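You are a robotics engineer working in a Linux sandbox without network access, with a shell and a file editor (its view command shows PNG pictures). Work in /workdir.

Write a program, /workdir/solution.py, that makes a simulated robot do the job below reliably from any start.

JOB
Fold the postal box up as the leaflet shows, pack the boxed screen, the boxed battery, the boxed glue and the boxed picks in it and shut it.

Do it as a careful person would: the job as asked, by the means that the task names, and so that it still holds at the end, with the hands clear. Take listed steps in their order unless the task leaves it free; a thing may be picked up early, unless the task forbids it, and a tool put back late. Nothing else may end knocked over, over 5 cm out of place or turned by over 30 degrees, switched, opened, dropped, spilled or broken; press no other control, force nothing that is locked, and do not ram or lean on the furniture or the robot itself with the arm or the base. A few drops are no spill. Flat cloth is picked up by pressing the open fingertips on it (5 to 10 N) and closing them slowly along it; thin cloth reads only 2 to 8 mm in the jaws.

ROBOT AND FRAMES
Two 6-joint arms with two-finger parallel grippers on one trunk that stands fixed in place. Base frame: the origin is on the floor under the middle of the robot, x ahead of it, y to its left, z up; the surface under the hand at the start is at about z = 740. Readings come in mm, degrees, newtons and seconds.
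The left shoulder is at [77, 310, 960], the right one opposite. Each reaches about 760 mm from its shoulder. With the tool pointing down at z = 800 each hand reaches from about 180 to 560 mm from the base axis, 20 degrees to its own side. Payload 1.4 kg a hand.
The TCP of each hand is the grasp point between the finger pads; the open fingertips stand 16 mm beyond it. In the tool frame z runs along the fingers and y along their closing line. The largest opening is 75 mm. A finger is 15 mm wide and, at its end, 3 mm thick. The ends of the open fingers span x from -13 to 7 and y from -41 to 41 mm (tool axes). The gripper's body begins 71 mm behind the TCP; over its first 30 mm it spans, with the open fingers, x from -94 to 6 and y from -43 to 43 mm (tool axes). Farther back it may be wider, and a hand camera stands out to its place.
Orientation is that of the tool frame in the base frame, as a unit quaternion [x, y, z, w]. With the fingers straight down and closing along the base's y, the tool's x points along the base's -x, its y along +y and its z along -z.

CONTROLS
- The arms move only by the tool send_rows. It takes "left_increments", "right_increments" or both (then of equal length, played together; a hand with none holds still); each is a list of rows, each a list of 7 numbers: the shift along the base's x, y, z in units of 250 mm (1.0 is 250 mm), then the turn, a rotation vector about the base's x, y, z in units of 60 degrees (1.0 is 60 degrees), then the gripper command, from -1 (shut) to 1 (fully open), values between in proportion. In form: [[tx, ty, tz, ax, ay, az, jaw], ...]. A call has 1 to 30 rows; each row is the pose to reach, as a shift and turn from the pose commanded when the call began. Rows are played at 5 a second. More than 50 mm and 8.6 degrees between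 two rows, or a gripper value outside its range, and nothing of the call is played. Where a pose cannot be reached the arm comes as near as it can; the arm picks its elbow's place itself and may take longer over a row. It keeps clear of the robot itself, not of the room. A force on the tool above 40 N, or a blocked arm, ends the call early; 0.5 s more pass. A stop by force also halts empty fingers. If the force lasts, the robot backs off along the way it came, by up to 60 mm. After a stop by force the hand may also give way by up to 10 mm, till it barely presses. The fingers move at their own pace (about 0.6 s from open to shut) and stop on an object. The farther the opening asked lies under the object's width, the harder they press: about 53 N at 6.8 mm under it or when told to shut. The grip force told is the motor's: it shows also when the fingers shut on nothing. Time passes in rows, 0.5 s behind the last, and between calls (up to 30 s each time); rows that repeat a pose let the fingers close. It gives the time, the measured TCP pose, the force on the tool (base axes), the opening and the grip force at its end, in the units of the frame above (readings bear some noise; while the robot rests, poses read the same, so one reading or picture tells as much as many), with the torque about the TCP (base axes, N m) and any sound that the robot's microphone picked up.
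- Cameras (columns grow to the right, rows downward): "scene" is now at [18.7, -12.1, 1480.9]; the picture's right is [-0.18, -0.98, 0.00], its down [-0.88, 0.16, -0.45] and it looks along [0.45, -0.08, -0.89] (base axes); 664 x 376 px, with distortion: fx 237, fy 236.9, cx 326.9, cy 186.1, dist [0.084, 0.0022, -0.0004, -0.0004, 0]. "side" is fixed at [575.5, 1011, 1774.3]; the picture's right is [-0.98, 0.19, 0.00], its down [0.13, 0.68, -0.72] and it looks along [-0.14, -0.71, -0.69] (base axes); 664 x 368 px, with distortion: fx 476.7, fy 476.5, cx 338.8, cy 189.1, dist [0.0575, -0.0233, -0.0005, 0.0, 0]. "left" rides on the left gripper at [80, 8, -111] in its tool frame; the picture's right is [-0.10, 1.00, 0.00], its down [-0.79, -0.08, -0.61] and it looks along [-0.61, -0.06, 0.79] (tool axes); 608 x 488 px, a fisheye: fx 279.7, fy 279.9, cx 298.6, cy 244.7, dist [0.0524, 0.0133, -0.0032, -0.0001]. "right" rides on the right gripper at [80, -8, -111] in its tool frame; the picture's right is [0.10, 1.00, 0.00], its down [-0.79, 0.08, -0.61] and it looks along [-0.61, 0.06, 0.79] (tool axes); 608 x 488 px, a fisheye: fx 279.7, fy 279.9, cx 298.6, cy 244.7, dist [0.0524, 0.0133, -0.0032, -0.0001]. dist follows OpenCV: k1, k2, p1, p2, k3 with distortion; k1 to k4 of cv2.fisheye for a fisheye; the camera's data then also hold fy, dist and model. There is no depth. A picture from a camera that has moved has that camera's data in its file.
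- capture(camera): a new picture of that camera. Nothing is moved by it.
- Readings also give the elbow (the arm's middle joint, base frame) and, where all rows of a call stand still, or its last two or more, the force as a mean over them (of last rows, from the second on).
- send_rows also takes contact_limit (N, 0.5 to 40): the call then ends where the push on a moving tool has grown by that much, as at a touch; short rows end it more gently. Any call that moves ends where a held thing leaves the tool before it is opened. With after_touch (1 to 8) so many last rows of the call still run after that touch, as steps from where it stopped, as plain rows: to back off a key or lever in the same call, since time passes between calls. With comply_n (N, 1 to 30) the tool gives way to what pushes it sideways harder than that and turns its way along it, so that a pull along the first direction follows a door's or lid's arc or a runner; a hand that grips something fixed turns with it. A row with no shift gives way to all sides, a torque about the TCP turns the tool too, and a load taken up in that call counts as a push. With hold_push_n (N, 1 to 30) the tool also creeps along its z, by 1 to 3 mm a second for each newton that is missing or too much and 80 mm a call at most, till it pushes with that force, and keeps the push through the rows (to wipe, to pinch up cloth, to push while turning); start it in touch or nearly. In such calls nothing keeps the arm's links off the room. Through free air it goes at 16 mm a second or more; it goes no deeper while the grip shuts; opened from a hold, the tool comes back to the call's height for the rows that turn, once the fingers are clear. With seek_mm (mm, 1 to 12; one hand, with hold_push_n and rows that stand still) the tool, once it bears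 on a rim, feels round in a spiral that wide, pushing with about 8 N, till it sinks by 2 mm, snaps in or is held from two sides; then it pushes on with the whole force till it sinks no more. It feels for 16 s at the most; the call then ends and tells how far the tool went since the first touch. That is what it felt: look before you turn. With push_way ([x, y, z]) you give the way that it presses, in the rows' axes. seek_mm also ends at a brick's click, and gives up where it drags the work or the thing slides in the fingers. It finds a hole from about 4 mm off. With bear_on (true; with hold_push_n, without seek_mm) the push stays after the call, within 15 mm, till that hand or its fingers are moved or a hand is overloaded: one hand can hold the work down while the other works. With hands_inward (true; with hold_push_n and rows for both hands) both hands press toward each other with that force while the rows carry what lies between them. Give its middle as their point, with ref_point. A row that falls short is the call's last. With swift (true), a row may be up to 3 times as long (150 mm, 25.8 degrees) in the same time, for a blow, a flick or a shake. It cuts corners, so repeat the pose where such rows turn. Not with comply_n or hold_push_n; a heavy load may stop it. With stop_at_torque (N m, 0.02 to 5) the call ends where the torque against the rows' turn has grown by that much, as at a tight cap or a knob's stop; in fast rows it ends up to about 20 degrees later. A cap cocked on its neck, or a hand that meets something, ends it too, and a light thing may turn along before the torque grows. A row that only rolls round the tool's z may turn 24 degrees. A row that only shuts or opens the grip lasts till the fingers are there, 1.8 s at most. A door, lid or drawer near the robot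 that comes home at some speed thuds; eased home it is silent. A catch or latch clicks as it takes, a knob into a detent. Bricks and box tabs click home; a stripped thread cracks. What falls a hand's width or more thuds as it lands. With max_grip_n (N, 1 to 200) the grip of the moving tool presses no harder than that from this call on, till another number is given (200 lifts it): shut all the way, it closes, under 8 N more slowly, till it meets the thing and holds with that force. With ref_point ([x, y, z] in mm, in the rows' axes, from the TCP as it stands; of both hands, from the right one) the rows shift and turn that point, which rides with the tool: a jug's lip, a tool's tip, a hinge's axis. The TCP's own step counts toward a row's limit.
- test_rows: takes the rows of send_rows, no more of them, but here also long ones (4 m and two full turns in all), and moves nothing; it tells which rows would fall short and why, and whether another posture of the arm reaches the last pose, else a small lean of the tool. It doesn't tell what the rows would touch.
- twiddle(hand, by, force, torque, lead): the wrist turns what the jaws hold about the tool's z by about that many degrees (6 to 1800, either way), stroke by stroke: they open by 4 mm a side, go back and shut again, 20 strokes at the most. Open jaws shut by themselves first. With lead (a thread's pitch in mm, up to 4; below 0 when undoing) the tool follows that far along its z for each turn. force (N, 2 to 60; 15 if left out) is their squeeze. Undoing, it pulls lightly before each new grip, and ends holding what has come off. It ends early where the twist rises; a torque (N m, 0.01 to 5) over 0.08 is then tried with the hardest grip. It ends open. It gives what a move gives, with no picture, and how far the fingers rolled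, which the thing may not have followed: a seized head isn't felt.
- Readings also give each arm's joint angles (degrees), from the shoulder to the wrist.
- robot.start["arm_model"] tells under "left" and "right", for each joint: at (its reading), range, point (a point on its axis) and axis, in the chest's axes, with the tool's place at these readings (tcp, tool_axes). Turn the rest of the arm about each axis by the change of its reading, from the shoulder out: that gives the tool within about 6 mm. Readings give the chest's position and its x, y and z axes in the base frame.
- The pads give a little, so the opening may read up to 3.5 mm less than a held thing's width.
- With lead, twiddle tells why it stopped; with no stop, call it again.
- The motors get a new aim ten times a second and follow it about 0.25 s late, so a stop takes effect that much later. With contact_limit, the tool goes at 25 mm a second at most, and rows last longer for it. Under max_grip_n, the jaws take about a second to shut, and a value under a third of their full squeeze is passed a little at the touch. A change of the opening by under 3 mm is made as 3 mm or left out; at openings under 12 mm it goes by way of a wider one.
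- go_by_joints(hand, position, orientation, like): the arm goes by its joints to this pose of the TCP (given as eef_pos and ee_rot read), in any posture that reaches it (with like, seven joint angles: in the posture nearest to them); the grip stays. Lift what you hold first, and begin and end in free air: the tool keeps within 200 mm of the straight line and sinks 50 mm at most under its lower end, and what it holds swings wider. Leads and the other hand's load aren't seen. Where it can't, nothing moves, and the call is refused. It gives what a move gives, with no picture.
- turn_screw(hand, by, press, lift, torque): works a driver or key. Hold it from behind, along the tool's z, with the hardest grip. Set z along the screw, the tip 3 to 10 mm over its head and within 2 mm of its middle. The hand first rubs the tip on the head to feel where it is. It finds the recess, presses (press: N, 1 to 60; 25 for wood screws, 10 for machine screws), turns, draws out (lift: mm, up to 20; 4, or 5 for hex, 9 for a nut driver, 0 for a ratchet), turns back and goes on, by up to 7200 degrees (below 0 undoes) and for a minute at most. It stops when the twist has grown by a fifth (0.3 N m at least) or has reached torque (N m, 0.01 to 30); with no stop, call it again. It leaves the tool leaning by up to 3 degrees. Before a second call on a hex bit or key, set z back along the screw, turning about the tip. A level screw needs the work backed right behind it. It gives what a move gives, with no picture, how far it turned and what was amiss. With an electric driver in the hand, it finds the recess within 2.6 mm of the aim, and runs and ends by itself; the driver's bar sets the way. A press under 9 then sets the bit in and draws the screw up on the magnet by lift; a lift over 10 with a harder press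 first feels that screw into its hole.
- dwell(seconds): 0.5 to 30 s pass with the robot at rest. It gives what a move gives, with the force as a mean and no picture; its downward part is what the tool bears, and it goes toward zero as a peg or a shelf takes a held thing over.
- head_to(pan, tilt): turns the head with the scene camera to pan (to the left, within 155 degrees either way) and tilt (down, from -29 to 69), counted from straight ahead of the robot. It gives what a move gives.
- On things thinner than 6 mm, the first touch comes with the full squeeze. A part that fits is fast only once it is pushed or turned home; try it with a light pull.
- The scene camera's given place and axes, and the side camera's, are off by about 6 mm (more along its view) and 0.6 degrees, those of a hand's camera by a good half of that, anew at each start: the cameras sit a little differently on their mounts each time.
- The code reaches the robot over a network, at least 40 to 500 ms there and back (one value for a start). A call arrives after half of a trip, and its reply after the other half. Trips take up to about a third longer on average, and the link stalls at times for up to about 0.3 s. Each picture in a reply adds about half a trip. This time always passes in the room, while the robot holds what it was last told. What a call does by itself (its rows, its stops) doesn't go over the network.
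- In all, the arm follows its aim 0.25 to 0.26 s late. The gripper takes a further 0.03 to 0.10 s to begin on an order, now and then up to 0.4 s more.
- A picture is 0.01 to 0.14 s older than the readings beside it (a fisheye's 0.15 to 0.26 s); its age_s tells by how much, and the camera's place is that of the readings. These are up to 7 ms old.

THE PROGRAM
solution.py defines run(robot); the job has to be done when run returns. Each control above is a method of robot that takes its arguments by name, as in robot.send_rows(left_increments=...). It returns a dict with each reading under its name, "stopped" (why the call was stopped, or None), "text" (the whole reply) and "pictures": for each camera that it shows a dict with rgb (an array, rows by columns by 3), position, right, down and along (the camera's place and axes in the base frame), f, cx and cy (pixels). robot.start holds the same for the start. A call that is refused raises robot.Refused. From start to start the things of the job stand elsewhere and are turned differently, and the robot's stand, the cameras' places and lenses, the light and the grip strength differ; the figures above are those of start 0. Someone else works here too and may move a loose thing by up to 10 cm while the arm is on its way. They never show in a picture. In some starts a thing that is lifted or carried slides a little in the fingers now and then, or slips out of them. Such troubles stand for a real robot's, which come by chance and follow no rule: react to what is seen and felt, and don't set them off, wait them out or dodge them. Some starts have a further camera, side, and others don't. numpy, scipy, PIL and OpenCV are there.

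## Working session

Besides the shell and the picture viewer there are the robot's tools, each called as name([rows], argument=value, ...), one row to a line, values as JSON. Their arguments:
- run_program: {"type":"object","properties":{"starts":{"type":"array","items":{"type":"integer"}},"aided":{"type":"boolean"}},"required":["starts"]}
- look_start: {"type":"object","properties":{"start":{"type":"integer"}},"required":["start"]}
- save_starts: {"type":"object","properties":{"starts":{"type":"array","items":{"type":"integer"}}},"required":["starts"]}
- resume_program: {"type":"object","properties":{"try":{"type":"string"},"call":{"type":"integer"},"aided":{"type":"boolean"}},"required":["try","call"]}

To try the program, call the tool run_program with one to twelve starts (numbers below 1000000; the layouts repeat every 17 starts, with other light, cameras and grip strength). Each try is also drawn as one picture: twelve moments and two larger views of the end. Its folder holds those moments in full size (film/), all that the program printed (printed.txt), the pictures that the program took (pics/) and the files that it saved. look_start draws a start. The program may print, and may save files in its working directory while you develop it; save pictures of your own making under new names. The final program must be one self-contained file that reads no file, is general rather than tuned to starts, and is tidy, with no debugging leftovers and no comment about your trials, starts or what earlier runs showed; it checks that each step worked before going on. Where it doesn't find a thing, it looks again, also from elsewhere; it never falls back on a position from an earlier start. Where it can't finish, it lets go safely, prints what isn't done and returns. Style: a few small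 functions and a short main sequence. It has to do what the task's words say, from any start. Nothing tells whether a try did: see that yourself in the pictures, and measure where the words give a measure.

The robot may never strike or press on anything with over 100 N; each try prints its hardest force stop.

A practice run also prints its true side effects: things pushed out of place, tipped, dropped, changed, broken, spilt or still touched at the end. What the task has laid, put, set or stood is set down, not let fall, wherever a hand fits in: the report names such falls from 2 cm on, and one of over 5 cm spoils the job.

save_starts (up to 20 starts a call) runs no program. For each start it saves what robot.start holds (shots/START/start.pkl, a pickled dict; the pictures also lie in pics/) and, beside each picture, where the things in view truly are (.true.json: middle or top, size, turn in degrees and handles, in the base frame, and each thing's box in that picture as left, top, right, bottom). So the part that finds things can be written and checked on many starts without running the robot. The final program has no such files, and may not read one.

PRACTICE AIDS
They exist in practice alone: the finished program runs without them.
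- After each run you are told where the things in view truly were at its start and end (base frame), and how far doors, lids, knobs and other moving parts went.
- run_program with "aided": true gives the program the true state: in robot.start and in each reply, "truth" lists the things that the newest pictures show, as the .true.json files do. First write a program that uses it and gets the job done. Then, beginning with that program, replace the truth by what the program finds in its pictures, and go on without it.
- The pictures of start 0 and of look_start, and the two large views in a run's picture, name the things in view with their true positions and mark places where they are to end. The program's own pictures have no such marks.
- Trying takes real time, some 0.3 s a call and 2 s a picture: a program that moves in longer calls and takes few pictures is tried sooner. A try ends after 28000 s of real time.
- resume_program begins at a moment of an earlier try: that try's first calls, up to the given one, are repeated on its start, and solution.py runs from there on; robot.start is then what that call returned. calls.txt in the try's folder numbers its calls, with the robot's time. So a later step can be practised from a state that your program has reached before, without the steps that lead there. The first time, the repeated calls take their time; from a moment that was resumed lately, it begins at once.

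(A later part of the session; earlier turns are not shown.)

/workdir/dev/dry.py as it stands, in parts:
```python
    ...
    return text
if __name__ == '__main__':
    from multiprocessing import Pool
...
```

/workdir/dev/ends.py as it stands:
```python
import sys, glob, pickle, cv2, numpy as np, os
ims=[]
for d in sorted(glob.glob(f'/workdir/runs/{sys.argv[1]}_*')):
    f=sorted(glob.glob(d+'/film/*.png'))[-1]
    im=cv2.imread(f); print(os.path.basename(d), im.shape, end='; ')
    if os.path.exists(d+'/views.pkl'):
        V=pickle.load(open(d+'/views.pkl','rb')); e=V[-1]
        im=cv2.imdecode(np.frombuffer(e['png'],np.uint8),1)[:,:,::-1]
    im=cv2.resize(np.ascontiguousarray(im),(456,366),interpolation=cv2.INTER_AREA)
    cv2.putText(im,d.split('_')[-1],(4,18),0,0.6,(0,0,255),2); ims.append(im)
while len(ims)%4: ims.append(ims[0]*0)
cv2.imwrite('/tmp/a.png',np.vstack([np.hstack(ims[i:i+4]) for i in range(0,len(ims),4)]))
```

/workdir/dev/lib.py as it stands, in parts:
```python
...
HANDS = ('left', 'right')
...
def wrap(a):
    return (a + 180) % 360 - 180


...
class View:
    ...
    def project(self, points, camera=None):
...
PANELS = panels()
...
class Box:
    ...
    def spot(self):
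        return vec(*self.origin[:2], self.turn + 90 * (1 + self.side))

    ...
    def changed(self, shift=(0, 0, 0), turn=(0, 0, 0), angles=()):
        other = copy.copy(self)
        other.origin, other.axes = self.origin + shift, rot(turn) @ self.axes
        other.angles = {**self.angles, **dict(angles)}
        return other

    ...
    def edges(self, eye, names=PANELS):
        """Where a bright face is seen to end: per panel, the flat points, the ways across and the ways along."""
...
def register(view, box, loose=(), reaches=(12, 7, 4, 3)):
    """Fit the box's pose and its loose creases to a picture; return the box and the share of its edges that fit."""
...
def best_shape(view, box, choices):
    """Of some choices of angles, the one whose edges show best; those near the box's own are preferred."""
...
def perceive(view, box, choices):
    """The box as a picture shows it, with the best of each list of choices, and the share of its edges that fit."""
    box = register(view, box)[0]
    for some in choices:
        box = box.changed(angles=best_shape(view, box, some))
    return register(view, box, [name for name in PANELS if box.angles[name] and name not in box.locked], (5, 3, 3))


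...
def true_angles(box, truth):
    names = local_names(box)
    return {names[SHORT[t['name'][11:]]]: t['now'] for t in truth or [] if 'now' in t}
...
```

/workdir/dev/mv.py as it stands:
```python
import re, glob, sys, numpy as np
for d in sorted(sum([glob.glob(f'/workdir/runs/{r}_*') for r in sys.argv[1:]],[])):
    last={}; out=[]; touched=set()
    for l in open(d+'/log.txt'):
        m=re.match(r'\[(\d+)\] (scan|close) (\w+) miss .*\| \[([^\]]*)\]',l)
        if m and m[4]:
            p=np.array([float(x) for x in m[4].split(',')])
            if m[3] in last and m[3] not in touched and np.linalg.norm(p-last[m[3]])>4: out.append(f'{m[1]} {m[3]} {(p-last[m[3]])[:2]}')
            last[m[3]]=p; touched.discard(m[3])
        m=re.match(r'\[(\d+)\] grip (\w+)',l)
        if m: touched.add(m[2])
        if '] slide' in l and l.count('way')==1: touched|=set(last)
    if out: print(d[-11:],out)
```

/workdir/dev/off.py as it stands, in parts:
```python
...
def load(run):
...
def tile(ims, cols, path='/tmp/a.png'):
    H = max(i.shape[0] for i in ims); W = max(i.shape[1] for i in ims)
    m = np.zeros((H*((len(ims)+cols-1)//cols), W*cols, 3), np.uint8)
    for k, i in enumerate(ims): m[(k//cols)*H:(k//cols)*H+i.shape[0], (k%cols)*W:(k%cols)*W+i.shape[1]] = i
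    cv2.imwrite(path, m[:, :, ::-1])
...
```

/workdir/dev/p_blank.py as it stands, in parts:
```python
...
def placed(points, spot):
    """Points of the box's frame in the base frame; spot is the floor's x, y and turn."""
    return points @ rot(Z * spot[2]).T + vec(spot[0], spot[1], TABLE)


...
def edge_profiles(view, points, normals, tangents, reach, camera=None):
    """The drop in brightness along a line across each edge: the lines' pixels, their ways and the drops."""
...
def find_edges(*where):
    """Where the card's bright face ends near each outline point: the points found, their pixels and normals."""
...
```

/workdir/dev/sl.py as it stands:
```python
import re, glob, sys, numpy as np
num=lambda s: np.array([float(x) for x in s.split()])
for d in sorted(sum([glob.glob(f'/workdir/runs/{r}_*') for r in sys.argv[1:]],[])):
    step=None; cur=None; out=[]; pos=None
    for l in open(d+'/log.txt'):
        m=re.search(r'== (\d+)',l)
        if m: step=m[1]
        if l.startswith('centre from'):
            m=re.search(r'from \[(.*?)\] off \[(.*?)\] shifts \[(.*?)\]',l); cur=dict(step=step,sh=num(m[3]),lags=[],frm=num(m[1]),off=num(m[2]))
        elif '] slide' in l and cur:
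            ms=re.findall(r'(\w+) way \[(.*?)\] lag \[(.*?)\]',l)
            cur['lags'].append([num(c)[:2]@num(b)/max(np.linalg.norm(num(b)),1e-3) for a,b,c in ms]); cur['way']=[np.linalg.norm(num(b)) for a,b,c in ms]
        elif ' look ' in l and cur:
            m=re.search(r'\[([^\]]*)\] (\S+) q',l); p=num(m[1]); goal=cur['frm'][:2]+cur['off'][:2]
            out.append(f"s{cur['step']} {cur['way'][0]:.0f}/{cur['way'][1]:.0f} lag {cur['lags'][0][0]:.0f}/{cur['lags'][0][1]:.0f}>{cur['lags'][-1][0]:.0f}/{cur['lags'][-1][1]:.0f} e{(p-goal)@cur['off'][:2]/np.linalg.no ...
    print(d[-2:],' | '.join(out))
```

```bash
cd /workdir/dev; ./sm 082 | grep -v DONE; grep -c DONE ../runs/082*/log.txt | tr '\n' ' ' | sed 's#../runs/082_##g; s#/log.txt##g'; echo; ./py sl.py 082; ./py mv.py 082; grep -h '^edge' ../runs/082*/log.txt | tr '\n' ' '; grep -h 'ajar' ../runs/08[2]*/log.txt ../runs/079*/log.txt | cut -c1-170; ./py ends.py 082 >/dev/null
```

```text
082_start43: 99:37 0:26 1:39 2:35 3:23 4:29 5:23 6:30 7:11 8:27 9:38 10:39 11:19 12:36 13:27 14:27 15:12 16: @516
082_start54: 99:36 0:26 1:39 2:22 3:23 4:29 5:29 6:30 7:11 8:27 9:26 10:25 11:19 12:12 13:12 14:14 15:13 16: @431
082_start55: 99:35 0:27 1:26 2:22 3:23 4:29 5:29 6:30 7:11 8:27 9:26 10:25 11:19 12:15 13:13 14:27 15:12 16: @434
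082_start56: 99:37 0:112 1:26 2:22 3:23 4:29 5:23 6:30 7:11 8:27 9:26 10:25 11:19 12:12 13:18 14:28 15:13 16: @519
      1 HALT the left hand cannot reach [519.  59. 762.] ['fold:1062', 'push_over:1036', 'travel:912', 'travel:284']
082_start57: 99:26 0:26 1:26 2:22 3:23 4:29 5:26 6:30 7:11 8:27 9:40 10:25 11:19 12:14 13:13 14:13 15:12 16: @420
082_start58: 99:47 0:26 1:26 2:22 3:23 4:29 5:26 6:30 7:11 8:27 9:26 10:25 11:19 12:14 13:13 14:13 15:12 16: @427
082_start59: 99:51 0:26 1:39 2:22 3:23 4:29 5:23 6:30 7:11 8:27 9:26 10:25 11:19 12:12 13:12 14:14 15:13 16: @440
082_start60: 99:37 0:26 1:39 2:35 3:23 4:29 5:31 6:30 7:11 8:27 9:40 10:39 11:19 12:22 13:19 14:13 15:12 16: @490
082_start61: 99:58 0:26 1:39 2:34 3:23 4:29 5:26 6:30 7:11 8:27 9:40 10:39 11:19 12:16 13:20 14:14 15:13 16: @502
082_start62: 99:62 0:26 1:26 2:22 3:23 4:42 5:26 6:30 7:11 8:27 9:26 10:25 11:19 12:14 13:13 14:13 15:12 16: @455
082_start66: 99:34 0:26 1:39 2:49 3:23 4:29 5:26 6:35 7:11 8:27 9:40 10:50 11:39 12:14 13:21 14:13 15:12 16: @526
      1 HALT the postal box cannot be made out ['back_is_up:1211', 'lid_slope:1207', 'look:994']
082_start67: 99:49 0:26 1:72 2:35 3:23 4:29 5:23 6:30 7:11 8:27 9:40 10:39 11:19 12:14 13:21 14:27 15:12 16: @535
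start43:1 start54:1 start55:1 start56:1 start57:1 start58:1 start59:1 start60:1 start61:1 start62:1 start66:1 start67:1 
43 s99 95/102 lag -10/-0>-6/-1 e-3 | s1 32/18 lag 0/-7>-2/-7 e-3 | s2 29/35 lag -4/2>-2/1 e+2 | s9 35/33 lag -2/1>-2/1 e-6 | s10 28/29 lag -6/10>-5/0 e-4
54 s99 34/34 lag -2/3>-2/2 e-1 | s1 14/3 lag 7/2>-3/1 e+1
55 s99 124/119 lag -0/6>-3/2 e-13
56 s99 101/167 lag -1/-0>-2/-1 e-5 | s99 18/35 lag 2/2>1/-1 e-2 | s0 14/5 lag 7/5>2/1 e-4 | s0 14/1 lag 7/1>1/1 e-3
57 s99 102/149 lag 1/-3>-1/-4 e-4 | s9 14/25 lag -5/4>-4/2 e-5
58 s99 108/147 lag -2/10>-5/2 e-6 | s99 17/32 lag -3/6>-3/3 e+3
59 s99 53/104 lag -3/3>-3/0 e-0 | s99 22/30 lag 1/0>0/0 e-4 | s1 13/2 lag 3/0>-1/-0 e+2
60 s99 96/102 lag -10/4>-6/3 e-5 | s1 30/13 lag -2/-6>-1/-5 e-3 | s2 23/28 lag -7/1>-4/0 e+6 | s9 26/21 lag -4/-2>-4/-2 e+4 | s10 29/27 lag -4/9>-5/0 e-6
61 s99 130/79 lag 1/-1>1/-1 e-14 | s99 28/12 lag -1/-2>-1/-1 e-3 | s1 15/20 lag 1/0>-1/-2 e-2 | s2 24/26 lag -1/-0>-1/-0 e+1 | s9 19/16 lag -6/4>-6/3 e+4 | s10 28/23 lag 1/7>-2/3 e-2
62 s99 29/142 lag -2/6>-1/-1 e-11 | s99 76/20 lag 5/3>-5/-0 e-4 | s4 14/5 lag 2/0>-3/0 e+1
66 s99 88/6 lag -2/-0>-2/-0 e-10 | s99 18/22 lag -2/4>-3/3 e-0 | s1 22/19 lag 5/-4>3/-4 e-3 | s2 24/30 lag 1/8>-2/-1 e-2 | s9 26/26 lag -3/2>-2/1 e+0 | s10 28/23 lag -5/9>-5/2 e-1
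67 s99 72/172 lag -7/7>-7/-1 e+6 | s99 13/32 lag 1/9>-3/-13 e-5 | s1 39/37 lag 5/-3>-2/-5 e-12 | s1 20/13 lag -3/-4>-4/-4 e-12 | s1 22/14 lag 1/-5>-1/-5 e-12 | s1 24/18 lag 0/-8>-2/-8 e+5 | s2 34/36 lag -7/1>-4/-0 e+5 | s9 30/31 lag -7/1>-6/0 e+1 | s10 30/24 lag -8/8>-6/-1 e-5
082_start61 ['441 screen [ -3. -99.]']
edge 297.0 edge 184.0 edge 196.0 edge 244.0 edge 230.0 edge 193.0 edge 182.0 edge 291.0 edge 290.0 edge 236.0 edge 292.0 edge 293.0 [528] ajar [394.3 -31.1 740. ] 56.0 44 391,-28,741 0 t0 {'lid': 55.3, 'flap': 46.2, 'near wing': 88.7, 'far wing': 88.9}
[444] ajar [392.6  25.8 740. ] 56.5 49 399,25,741 180 t0 {'lid': 56.0, 'flap': 51.1, 'near wing': 88.9, 'far wing': 87.9}
[446] ajar [397.1 -17.9 740. ] 58.5 42 390,-21,741 -1 t0 {'lid': 57.8, 'flap': 44.4, 'near wing': 90.6, 'far wing': 90.3}
[532] ajar [390.5  32.5 740. ] 56.0 47 386,36,741 180 t0 {'lid': 55.5, 'flap': 48.1, 'near wing': 89.7, 'far wing': 90.0}
[432] ajar [390.3 -27.8 740. ] 57.25 46 397,-31,741 1 t0 {'lid': 56.3, 'flap': 49.9, 'near wing': 89.4, 'far wing': 88.8}
[439] ajar [388.3 -37.2 740. ] 56.5 50 386,-41,741 -2 t0 {'lid': 56.0, 'flap': 51.4, 'near wing': 89.8, 'far wing': 91.9}
[453] ajar [391.7  30.6 740. ] 58.0 45 400,32,741 -180 t0 {'lid': 57.4, 'flap': 47.7, 'near wing': 90.6, 'far wing': 90.6}
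[502] ajar [395.6 -32.4 740. ] 56.0 46 392,-28,741 1 t0 {'lid': 55.4, 'flap': 47.5, 'near wing': 88.3, 'far wing': 88.0}
[515] ajar [395.8  27.7 740. ] 57.0 45 395,25,741 180 t0 {'lid': 56.4, 'flap': 46.6, 'near wing': 90.4, 'far wing': 90.2}
[467] ajar [394.3 -26.8 740. ] 57.0 46 398,-22,741 1 t0 {'lid': 56.2, 'flap': 48.5, 'near wing': 89.3, 'far wing': 88.2}
[538] ajar [393.  -27.6 740. ] 56.0 52 392,-30,741 0 t0 {'lid': 55.5, 'flap': 52.7, 'near wing': 88.7, 'far wing': 88.2}
[547] ajar [387.3 -33.5 740. ] 57.0 44 381,-32,741 0 t0 {'lid': 56.3, 'flap': 46.9, 'near wing': 90.1, 'far wing': 91.3}
[514] ajar [395.6 -22.6 740. ] 57.75 47 389,-25,741 2 t0 {'lid': 57.1, 'flap': 47.9, 'near wing': 89.6, 'far wing': 89.1}
[426] ajar [389.  -30.6 740. ] 56.0 45 397,-33,741 0 t0 {'lid': 54.7, 'flap': 50.9, 'near wing': 89.5, 'far wing': 90.4}
[455] ajar [391.2  18.1 740. ] 57.0 44 399,19,741 180 t0 {'lid': 56.4, 'flap': 45.9, 'near wing': 90.7, 'far wing': 91.3}
[519] ajar [397.1 -29.8 740. ] 56.5 49 394,-26,741 1 t0 {'lid': 55.8, 'flap': 51.2, 'near wing': 88.0, 'far wing': 88.5}
[442] ajar [386.3 -30.1 740. ] 55.75 49 378,-33,741 1 t0 {'lid': 55.1, 'flap': 51.5, 'near wing': 90.0, 'far wing': 89.0}
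[436] ajar [392.8 -27.5 740. ] 58.0 47 390,-31,741 0 t0 {'lid': 57.4, 'flap': 49.1, 'near wing': 89.1, 'far wing': 90.4}
[426] ajar [395.4 -28.  740. ] 57.0 45 401,-29,741 1 t0 {'lid': 56.4, 'flap': 47.6, 'near wing': 89.1, 'far wing': 90.2}
[456] ajar [395.  -26.5 740. ] 57.0 49 394,-25,741 3 t0 {'lid': 56.3, 'flap': 51.2, 'near wing': 88.6, 'far wing': 88.6}
[474] ajar [394.8 -31.  740. ] 57.0 46 391,-27,741 2 t0 {'lid': 56.1, 'flap': 49.4, 'near wing': 88.7, 'far wing': 96.2}
[445] ajar [388.5  22.5 740. ] 57.75 48 392,21,741 -179 t0 {'lid': 57.1, 'flap': 49.8, 'near wing': 88.5, 'far wing': 88.5}
[446] ajar [387.8  28.7 740. ] 57.75 43 386,23,741 178 t0 {'lid': 57.1, 'flap': 45.0, 'near wing': 90.1, 'far wing': 91.3}
[452] ajar [394.1  28.5 740. ] 57.25 48 393,27,741 180 t0 {'lid': 56.7, 'flap': 49.4, 'near wing': 91.1, 'far wing': 90.1}
```

View /tmp/a.png

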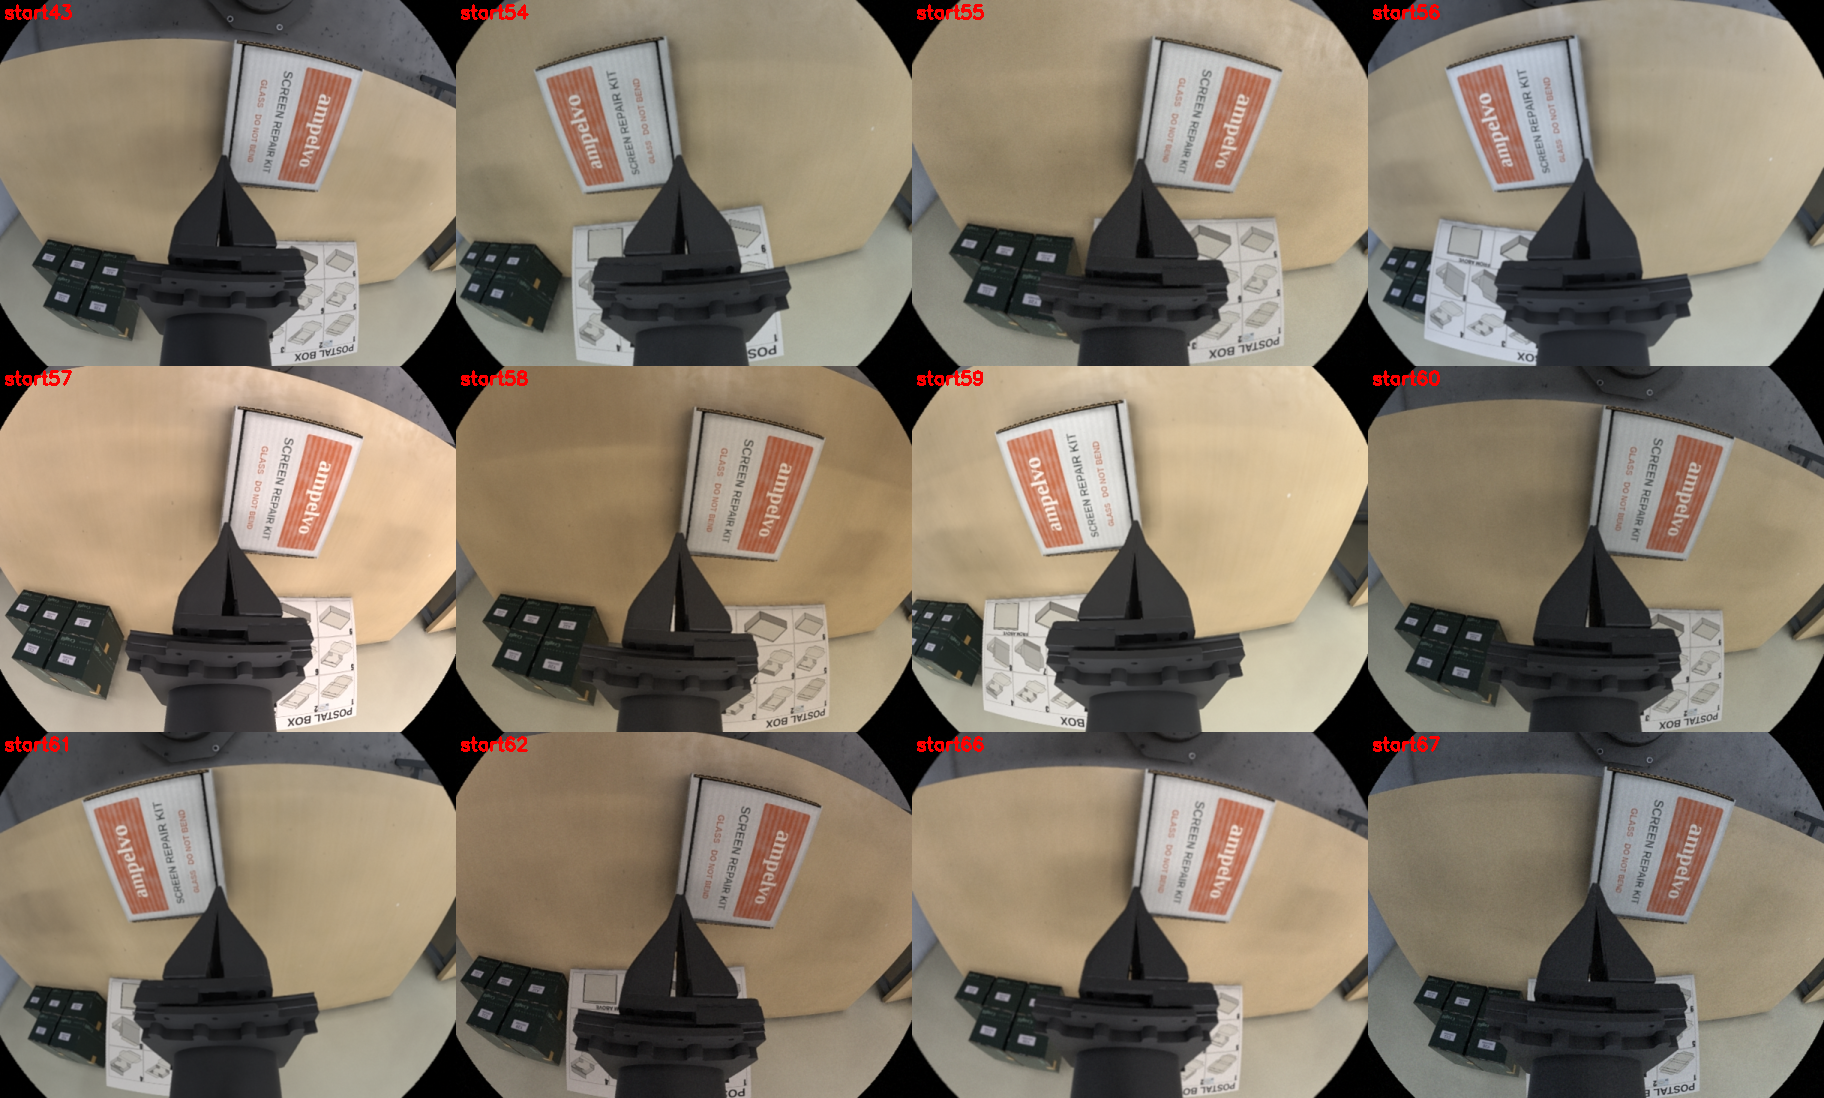

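```bash
cd /workdir/runs; sec(){ awk -v a="== $2 " -v b="== $3 " 'index($0,a){p=1} index($0,b){p=0} p' $1/log.txt | cut -c1-170| grep -v 'landed\|closed\|] slide'; }; echo 56; sec 082_start56 0 1; echo 66; sec 082_start66 2 3 | grep look; sec 082_start66 6 7 | grep look;  sec 082_start66 10 12 | grep 'look\|HALT\|centre'; echo 58; sec 082_start58 16 17; echo 67; sec 082_start67 1 2 | grep 'look\|HALT\|centre'; echo 62; sec 082_start62 99 0 | grep 'look\|HALT\|centre'
```

```text
56
[75] == 0 fold the far side
[77] look l [398.2  26.3] -1.5 q0.99 | 394,32,742 180 t0 | FS 0/0 FFE 0 FBE 0
  . [81] roll 19 w 57.5: tip [106.1 -41.3   1.2] F [ 3.5 -2.4 33.1] w 55.8
  . [85] roll 33 w 60.2: tip [ 99.6 -41.5   6.3] F [ 2.5 -2.  28.4] w 53.7
[89] look l [399.4  27.3] -1.4 q1.00 | 394,32,742 180 t0 | FS 21/24 FFE 0/0 FBE 0
  . [95] pushed: tip [-28.  -55.7  12.1] F [ 4.1 -2.1 28.4] w 74.1
[101] look l [398.6  26.8] -1.6 q0.99 | 394,32,742 180 t0 | FS 17/18 FFE 0/0 FBE 0
  . [105] roll 19 w 57.5: tip [106.9 -42.1   1.4] F [ 4.5 -1.8 27.1] w 52.7
  . [109] roll 33 w 57.8: tip [ 98.7 -42.6   4.3] F [-0.4 -3.1 33.3] w 48.6
[113] look l [403.2  27.8] -1.8 q1.02 | 397,32,742 179 t0 | FS 31/34 FFE 0/0 FBE 0
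HALT the left hand cannot reach [519.  59. 762.] ['fold:1062', 'push_over:1036', 'travel:912', 'travel:284']
   [119] TIGHT hands 362 platform 170 joints 1
   [121] TIGHT hands 677 platform 170 joints 1
[123] look S [399.8  24.7] -1.5 q0.99 | 395,29,742 179 t0 | 
[125] look l [399.9  24. ] -1.9 q1.01 | 395,29,742 179 t0 | FS 32/34 FFE 0/0 FBE 0/0
centre from [399.9  24.  178.1] off [-6.9  4.   1.9] shifts [-8.3  4.1  1.7  3.9]
[136] look l [396.2  25.2] -1.2 q0.95 | 392,31,742 180 t0 | 
[138] look l [396.3  24.9] -1.4 q1.01 | 392,31,742 180 t0 | FS 33/34 FFE 0/0 FBE 0
  . [142] roll 19 w 51.3: tip [102.9 -42.1  -0.8] F [ 2.2 -3.1 32.6] w 43.5
  . [146] roll 33 w 54.7: tip [101.4 -42.    4.4] F [ 3.9 -1.4 25.6] w 46.6
[150] look l [402.1  26.7] -1.7 q1.02 | 396,31,742 179 t0 | FS 34/36 FFE 0/0 FBE 0
  . [156] pushed: tip [-30.5 -56.5  13.2] F [ 3.6 -2.3 27.6] w 74.1
[162] look l [400.6  26.7] -1.8 q1.00 | 396,31,742 179 t0 | FS 34/36 FFE 0/0 FBE 0
centre from [400.6  26.7 178.2] off [-7.6  1.3  1.8] shifts [-9.   1.4  0.6  1.2]
[173] look l [395.2  25.2] -0.9 q0.95 | 392,31,742 -180 t0 | 
[175] look l [396.1  25.3] -1.1 q1.00 | 392,31,742 -180 t0 | FS 35/36 FFE 0/0 FBE 0
  . [181] pushed: tip [ 21.  -42.8   9.9] F [ 1.4 -4.  36.5] w 74.8
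[187] look l [395.2  27.5] -0.5 q0.92 | 390,32,742 -179 t0 | FS 92/92 FFE -43/-43 FBE -44
66
[139] look r [412.7 -29.3] -1.0 q0.83 | 408,-29,742 -1 t0 | NFE -42/-41 FFE -43/-41
[150] look r [395.6 -24.3] 1.9 q0.62 | 388,-26,742 1 t0 | 
[152] look r [390.9 -24.7] 0.6 q0.85 | 388,-26,742 1 t0 | NFE -42/-41 FFE 12/-41
[172] look r [392.1 -27.4] 0.4 q0.84 | 388,-28,742 1 t0 | NFE 87/86 FFE -42/-41
[186] look r [391.9 -29.1] 0.4 q0.89 | 389,-29,742 1 t0 | NFE 87/86 FFE 86/85
[266] look r [390.1 -31.3] -0.1 q0.93 | 389,-32,742 0 t0 | back 0 lid 0/0
[269] look l [390.8 -32. ] 0.1 q0.96 | 389,-32,742 0 t0 | flap 0/0
[281] look l [391.4 -30.6] -0.1 q0.94 | 390,-29,742 0 t0 | flap 20/23
[294] look r [397.2 -26.6] 1.7 q0.54 | 389,-27,741 1 t0 | back 32 lid 5/-0
[297] look S [388.2 -26.9] 1.2 q0.59 | 389,-27,741 1 t0 | 
[299] look r [389.7 -26.8] -0.1 q0.73 | 389,-27,741 1 t0 | back 31/36 lid 5
[379] look l [413.1 -34.7] 0.8 q0.90 | 411,-35,742 1 t0 | flap 27/24
centre from [413.1 -34.7   0.8] off [-20.1   6.7  -0.8] shifts [-20.7   6.7 -16.5   6.7]
[390] look r [392.  -34.3] -0.0 q0.76 | 392,-34,742 0 t0 | 
[393] look l [393.2 -35.1] -0.1 q0.98 | 392,-34,742 0 t0 | flap 26/24
[405] look l [395.4 -32.9] -1.3 q0.74 | 392,-30,742 0 t0 | flap 15/35
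[416] look l [393.4 -31.2] -1.4 q0.84 | 392,-30,741 0 t0 | flap 44/46
[427] look l [398.3 -31.5] -0.4 q0.62 | 392,-30,741 0 t0 | flap 48/53
[430] look r [400.8 -29.8] 0.4 q0.51 | 392,-30,741 0 t0 | back 0 lid 0/-0
[433] look S [393.4 -30.6] -1.1 q0.68 | 392,-30,741 0 t0 | 
[435] look r [400.6 -30.3] 0.1 q0.49 | 392,-30,741 0 t0 | back 0/2 lid 0
[438] look S [393.2 -30.5] -1.2 q0.66 | 392,-30,741 0 t0 | 
[440] look r [397.5 -30.7] -0.4 q0.51 | 392,-30,741 0 t0 | back 0/2 lid 0
[443] look S [393.  -30.6] -1.2 q0.69 | 392,-30,741 0 t0 | 
HALT the postal box cannot be made out ['back_is_up:1211', 'lid_slope:1207', 'look:994']
[448] look S [393.  -30.6] -1.2 q0.66 | 392,-30,741 0 t0 | 
[450] look r [392.7 -30.1] -0.3 q0.58 | 392,-30,741 0 t0 | back 0/2 lid 0
[453] look l [393.6 -30.6] -0.3 q0.88 | 392,-30,741 0 t0 | flap 50/53
[466] look r [392.7 -30.3] -0.2 q0.77 | 392,-30,742 0 t0 | back 35 lid 6/4
58
[427] == 16 shut the lid
hidden? [np.float64(0.5), np.float64(0.9), np.float64(0.7), np.float64(0.4)]
[431] look r [388.2 -38.2] -2.2 q0.89 | 386,-41,741 -2 t0 | back 35 lid 6/5
  . [435] wall up: tip [-21.7  82.   42.8] F [-0.2  5.7 -0.5] w 0.0
  . [437] lid over: tip [-20.5  60.8  57. ] F [ 0.8 -0.2  3.3] w 74.7
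[439] ajar [388.3 -37.2 740. ] 56.5 50 386,-41,741 -2 t0 {'lid': 56.0, 'flap': 51.4, 'near wing': 89.8, 'far wing': 91.9}
  . [441] tucked: tip [-20.2 -75.6  34.3] F [ 0.8 -4.1 -1.7] w 32.9
hidden? [np.float64(7.4), inf, inf, inf]
[449] look r [390.3 -43.9] -2.7 q0.60 | 386,-46,741 -3 t0 | back 84 lid 94/95 flap 85/85
[450] look r [390.4 -43.9] -2.8 q0.65 | 386,-46,741 -3 t0 | 
hidden? [np.float64(7.6), inf, inf, inf]
[457] look r [393.8 -43.8] -2.6 q0.70 | 386,-46,741 -3 t0 | back 84 lid 94/95 flap 85/85
[458] look r [390.7 -43.8] -2.7 q0.67 | 386,-46,741 -3 t0 | 
hidden? [np.float64(7.4), inf, inf, inf]
[465] look r [392.5 -44.1] -2.8 q0.82 | 386,-46,741 -3 t0 | back 84 lid 94/95 flap 85/85
[466] look r [392.5 -44.1] -2.7 q0.85 | 386,-46,741 -3 t0 | 
DONE 1308.0
67
[115] look r [380.6 -30.1] -0.3 q0.92 | 372,-30,742 0 t0 | NS 0/0 NFE 0 NBE 0
centre from [380.6 -30.1  -0.3] off [32.4  2.1  0.3] shifts [32.6  2.1 31.   2.1]
[126] look r [400.9 -27.9] -0.8 q0.91 | 395,-28,742 0 t0 | 
centre from [400.9 -27.9  -0.8] off [12.1 -0.1  0.8] shifts [12.7 -0.1  8.3 -0.1]
[137] look r [401.4 -27.9] -0.8 q0.90 | 395,-28,742 0 t0 | 
centre from [401.4 -27.9  -0.8] off [11.6 -0.1  0.8] shifts [12.2 -0.1  7.7 -0. ]
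[148] look r [401.3 -27.2] -0.5 q0.90 | 395,-28,742 0 t0 | 
centre from [401.3 -27.2  -0.5] off [11.7 -0.8  0.5] shifts [12.1 -0.8  9.2 -0.8]
[159] look r [417.7 -28.7] -0.4 q0.90 | 411,-28,742 0 t0 | 
[161] look r [419.3 -28. ] -0.1 q0.94 | 411,-28,742 0 t0 | NS 0/0 NFE 0 NBE 0
[173] look r [418.4 -29.4] -0.5 q0.92 | 410,-28,742 0 t0 | NS 14/19 NFE 0 NBE 0
[185] look r [419.5 -31. ] -0.2 q0.87 | 411,-30,742 0 t0 | NS 89/90 NFE -42/-41 NBE -43
62
centre from [401.6 -73.6 -24.5] off [-8.6 45.6 24.5] shifts [  10.1   41.6 -118.5   69.5]
[84] look r [391.8 -39.5] 1.1 q0.10 | 345,-49,742 -12 t0 | 
[87] look S [342.3 -51.1] -12.7 q1.02 | 345,-49,742 -12 t0 | 
[89] look r [341.8 -49.9] -12.9 q0.96 | 345,-49,742 -12 t0 | 
centre from [341.8 -49.9 -12.9] off [51.2 21.9 12.9] shifts [61.2 20.8 -7.8 28.5]
[100] look r [390.1 -30.3] -1.1 q0.92 | 393,-28,742 -1 t0 | 
```

```bash
cd /workdir/dev; cat > t14.py <<'E'
from off import *
import sys
ims=[]
for a in sys.argv[1:]:
    run,ns=a.split(':'); rig,V=load(run)
    for n in map(int,ns.split(',')):
        v=next(v for v in V if v.n==n)
        box,share=perceive(v,v.prior,v.choices)
        im=cv2.resize(np.ascontiguousarray(v.rgb),None,fx=1.5,fy=1.5,interpolation=cv2.INTER_CUBIC)
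        E=box.placed(box.edges(v.place)); ok,uv,nn=find_edges(v,*E,3); P=v.project(E[0]); good=ok.copy(); good[ok]=np.abs(((P[ok]-uv)*nn).sum(1))<1.5
        vis=np.isfinite(edge_profiles(v,*E,1)[2]).all(1)
        for u,g,s in zip(P,good,vis):
            if s: cv2.circle(im,tuple(np.round(((u+.5)*1.5-.5)*16).astype(int).tolist()),20,(0,200,0) if g else (255,0,0),-1,cv2.LINE_AA,4)
        im=im[:540,130:780].copy(); cv2.putText(im,f'{run[-2:]} {n} {share:.2f}',(4,16),0,0.55,(255,0,0),2); ims.append(im)
tile(ims,3)
E
./py t14.py 082_start66:152,294,405,430 082_start58:450,466
```

```text
(no output)
```

View /tmp/a.png

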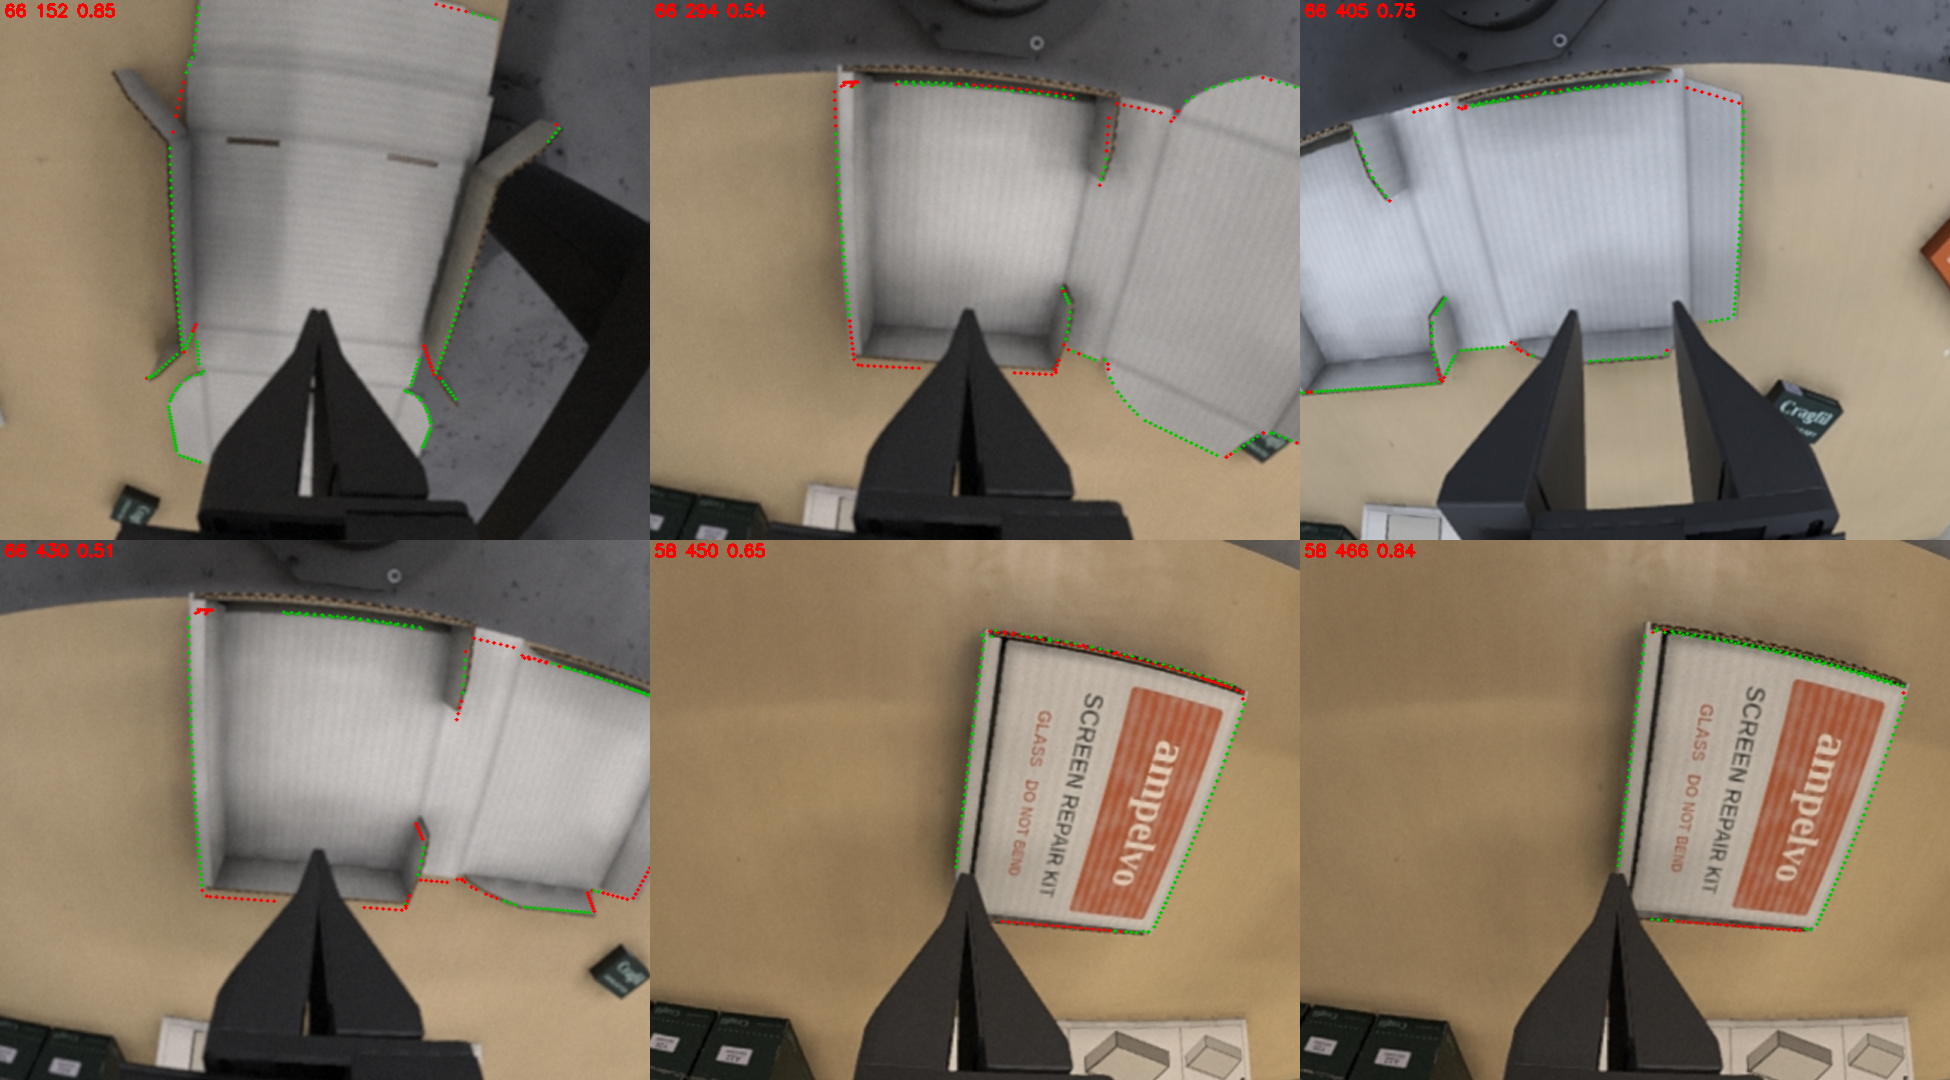

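```bash
cd /workdir/dev; cat > t15.py <<'E'
from off import *
import sys, glob, os, time
from multiprocessing import Pool
def old(view, box, choices): return perceive(view, box, choices)
def new(view, box, choices):
    seeds = [register(view, box)] + [register(view, box.changed(box.axes[:, 0] * u), (), (5, 3)) for u in (-6, -3, 0, 3, 6)]
    box = max(seeds, key=lambda fit: fit[1])[0]
    for some in choices:
        box = box.changed(angles=best_shape(view, box, some))
    return register(view, box, [name for name in PANELS if box.angles[name] and name not in box.locked], (5, 3, 3))
def one(run):
    rig, V = load(run); out = []
    for v in V:
        if not v.arm or v.prior is None or not v.truth: continue
        t = [t for t in v.truth if t['name'] == 'postal box']
        if not t: continue
        row = []
        for f in (old, new):
            t0 = time.process_time(); b, q = f(v, v.prior, v.choices); ta = true_angles(b, v.truth); asked = {n for c in v.choices for n in c[0]}
            row.append([*(b.spot[:2] - t[0]['centre'][:2]), wrap(b.spot[2] - t[0]['yaw']), q, max([abs(b.angles[n] - ta[n]) for n in asked if n in ta], default=0), time.process_time() - t0])
        out.append((v.n, v.arm.hand, row))
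    return run, out
if __name__ == '__main__':
    runs = [os.path.basename(d) for r in sys.argv[1:] for d in sorted(glob.glob(f'/workdir/runs/{r}*'))]
    with Pool(2) as p: R = p.map(one, runs, 1)
    pickle.dump(R, open('/tmp/t15.pkl', 'wb'))
    E = []; tags = []
    for run, out in R:
        A = np.array([o[2] for o in out])
        for h in HANDS:
            m = np.array([o[1] == h for o in out]); A[m, :, :3] -= np.median(A[m, :, :3], (0, 1))
        E.append(A); tags += [(run[-2:], o[0]) for o in out]
    E = np.concatenate(E)
    for k in range(2):
        e = np.abs(E[:, k]); ok = e[:, 3] > 0.55
        print(len(e), 'rej', (~ok).sum(), 'q', np.percentile(e[:, 3], (2, 10, 50)).round(2).tolist(), 'x', np.percentile(e[ok, 0], (50, 90, 99, 100)), 'y', np.percentile(e[ok, 1], (50, 90, 99, 100)), 'a', np.percentile(e[ok, 2], (50, 90, 99, 100)), 'ang>8', (e[ok, 4] > 8).sum(), 't', e[:, 5].mean().round(2))
    for t, e in zip(tags, E):
        if abs(e[1, 0]) > 6 or e[1, 3] < 0.68 or e[1, 4] > 12: print(t, e[0, :3], f'{e[0,3]:.2f} {e[0,4]:.0f}', '->', e[1, :3], f'{e[1,3]:.2f} {e[1,4]:.0f}')
E
time OMP_NUM_THREADS=1 OPENBLAS_NUM_THREADS=1 ./py t15.py 082 079
```

```text
Still running in the background as job /tmp/bash_jobs.1000/1d6f7a285a99 (pid 15024).
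```

```bash
cat /tmp/bash_jobs.1000/1d6f7a285a99/stdout /tmp/bash_jobs.1000/1d6f7a285a99/stderr
```

```text
1098 rej 8 q [0.65, 0.79, 0.9] x [0.7 1.9 3.3 6.8] y [0.8 2.  3.1 4.1] a [0.2 0.5 0.8 1.2] ang>8 38 t 1.08
1098 rej 7 q [0.68, 0.8, 0.9] x [0.7 1.9 3.  4.4] y [0.8 2.  3.1 4.1] a [0.2 0.5 0.8 1. ] ang>8 41 t 1.72
('43', 142) [ 3.  -1.  -0.2] 0.85 56 -> [ 3.  -1.  -0.2] 0.85 56
('43', 398) [-0.3 -0.6 -0.4] 0.65 0 -> [-0.4 -0.6 -0.4] 0.67 0
('43', 445) [3.  1.2 0.3] 0.65 0 -> [3.  1.2 0.3] 0.65 0
('55', 259) [-1.8  0.6 -0.3] 0.65 0 -> [-1.3  0.5 -0.5] 0.65 5
('55', 261) [-2.1  0.9 -0.4] 0.64 0 -> [-2.1  0.9 -0.4] 0.64 0
('55', 351) [-0.3 -0.4  0.3] 0.62 0 -> [-0.4 -0.4  0.2] 0.62 0
('56', 418) [-1.   3.8  0. ] 0.70 8 -> [-1.3  3.3  0.1] 0.66 5
('57', 415) [-0.6  1.2  0.4] 0.69 0 -> [-0.6  1.2  0.4] 0.68 0
('58', 450) [-0.  -0.5  0.3] 0.65 0 -> [-0.2 -0.4  0.3] 0.66 0
('60', 441) [-1.8  0.   0.2] 0.66 0 -> [-1.9  0.1  0.2] 0.66 0
('61', 247) [-1.9 -2.1  0.2] 0.87 13 -> [-1.9 -2.1  0.2] 0.87 13
('62', 84) [50.2 17.5 14.4] 0.08 0 -> [47.4 20.8 11.9] 0.09 0
('62', 241) [-1.7  1.9 -0.6] 0.86 15 -> [-1.7  1.9 -0.6] 0.86 15
('66', 152) [ 0.5  1.2 -0.1] 0.85 53 -> [ 0.5  1.2 -0.1] 0.85 53
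('66', 365) [ 1.   1.6 -0. ] 0.98 18 -> [ 1.   1.6 -0. ] 0.98 18
('66', 405) [ 1.5 -3.2 -0.9] 0.75 19 -> [ 0.1 -2.4  0. ] 0.90 21
('66', 430) [6.3 0.  0.6] 0.51 0 -> [ 2.4 -0.3 -0.2] 0.47 0
('66', 435) [ 6.2 -0.4  0.4] 0.50 2 -> [-1.8 -0.3 -0. ] 0.65 2
('66', 440) [ 3.1 -0.9 -0.1] 0.50 2 -> [-1.3 -0.9 -1. ] 0.49 2
('66', 450) [-1.6 -0.2  0. ] 0.59 2 -> [-1.6 -0.3  0. ] 0.54 2
('38', 213) [-1.4  2.4  0. ] 0.85 15 -> [-1.4  2.4  0. ] 0.85 15
('38', 419) [ 0.  -0.6  0. ] 0.61 4 -> [ 0.  -0.6  0. ] 0.61 4
('43', 115) [13.5 -5.3 -3.7] 0.22 0 -> [13.5 -5.3 -3.7] 0.22 0
('43', 327) [71.5 14.1 17.8] 0.14 4 -> [62.6 22.  14.9] 0.17 5
('43', 357) [-12.1  23.3  -1.8] 0.42 0 -> [-12.1  23.3  -1.8] 0.42 0
('43', 413) [-1.6 -1.   0.2] 0.69 3 -> [-1.7 -1.   0.2] 0.66 0
('43', 444) [1.8 1.2 0.3] 0.64 0 -> [1.6 1.2 0.3] 0.65 0
('46', 361) [-0.7  0.  -0.2] 0.63 0 -> [-0.8  0.  -0.2] 0.64 0
('49', 148) [-0.7  2.3 -0.1] 0.91 57 -> [-0.8  2.3 -0.2] 0.90 57
('49', 307) [ 0.9  1.  -0. ] 1.01 20 -> [ 0.9  1.  -0. ] 1.01 20
('50', 164) [ 0.5  1.7 -0. ] 0.93 15 -> [ 0.5  1.7 -0. ] 0.91 19
('50', 372) [-0.8 -0.2 -0.1] 0.65 2 -> [-0.8 -0.2 -0.1] 0.65 2

real	26m24.846s
user	51m31.768s
sys	0m1.475s
```

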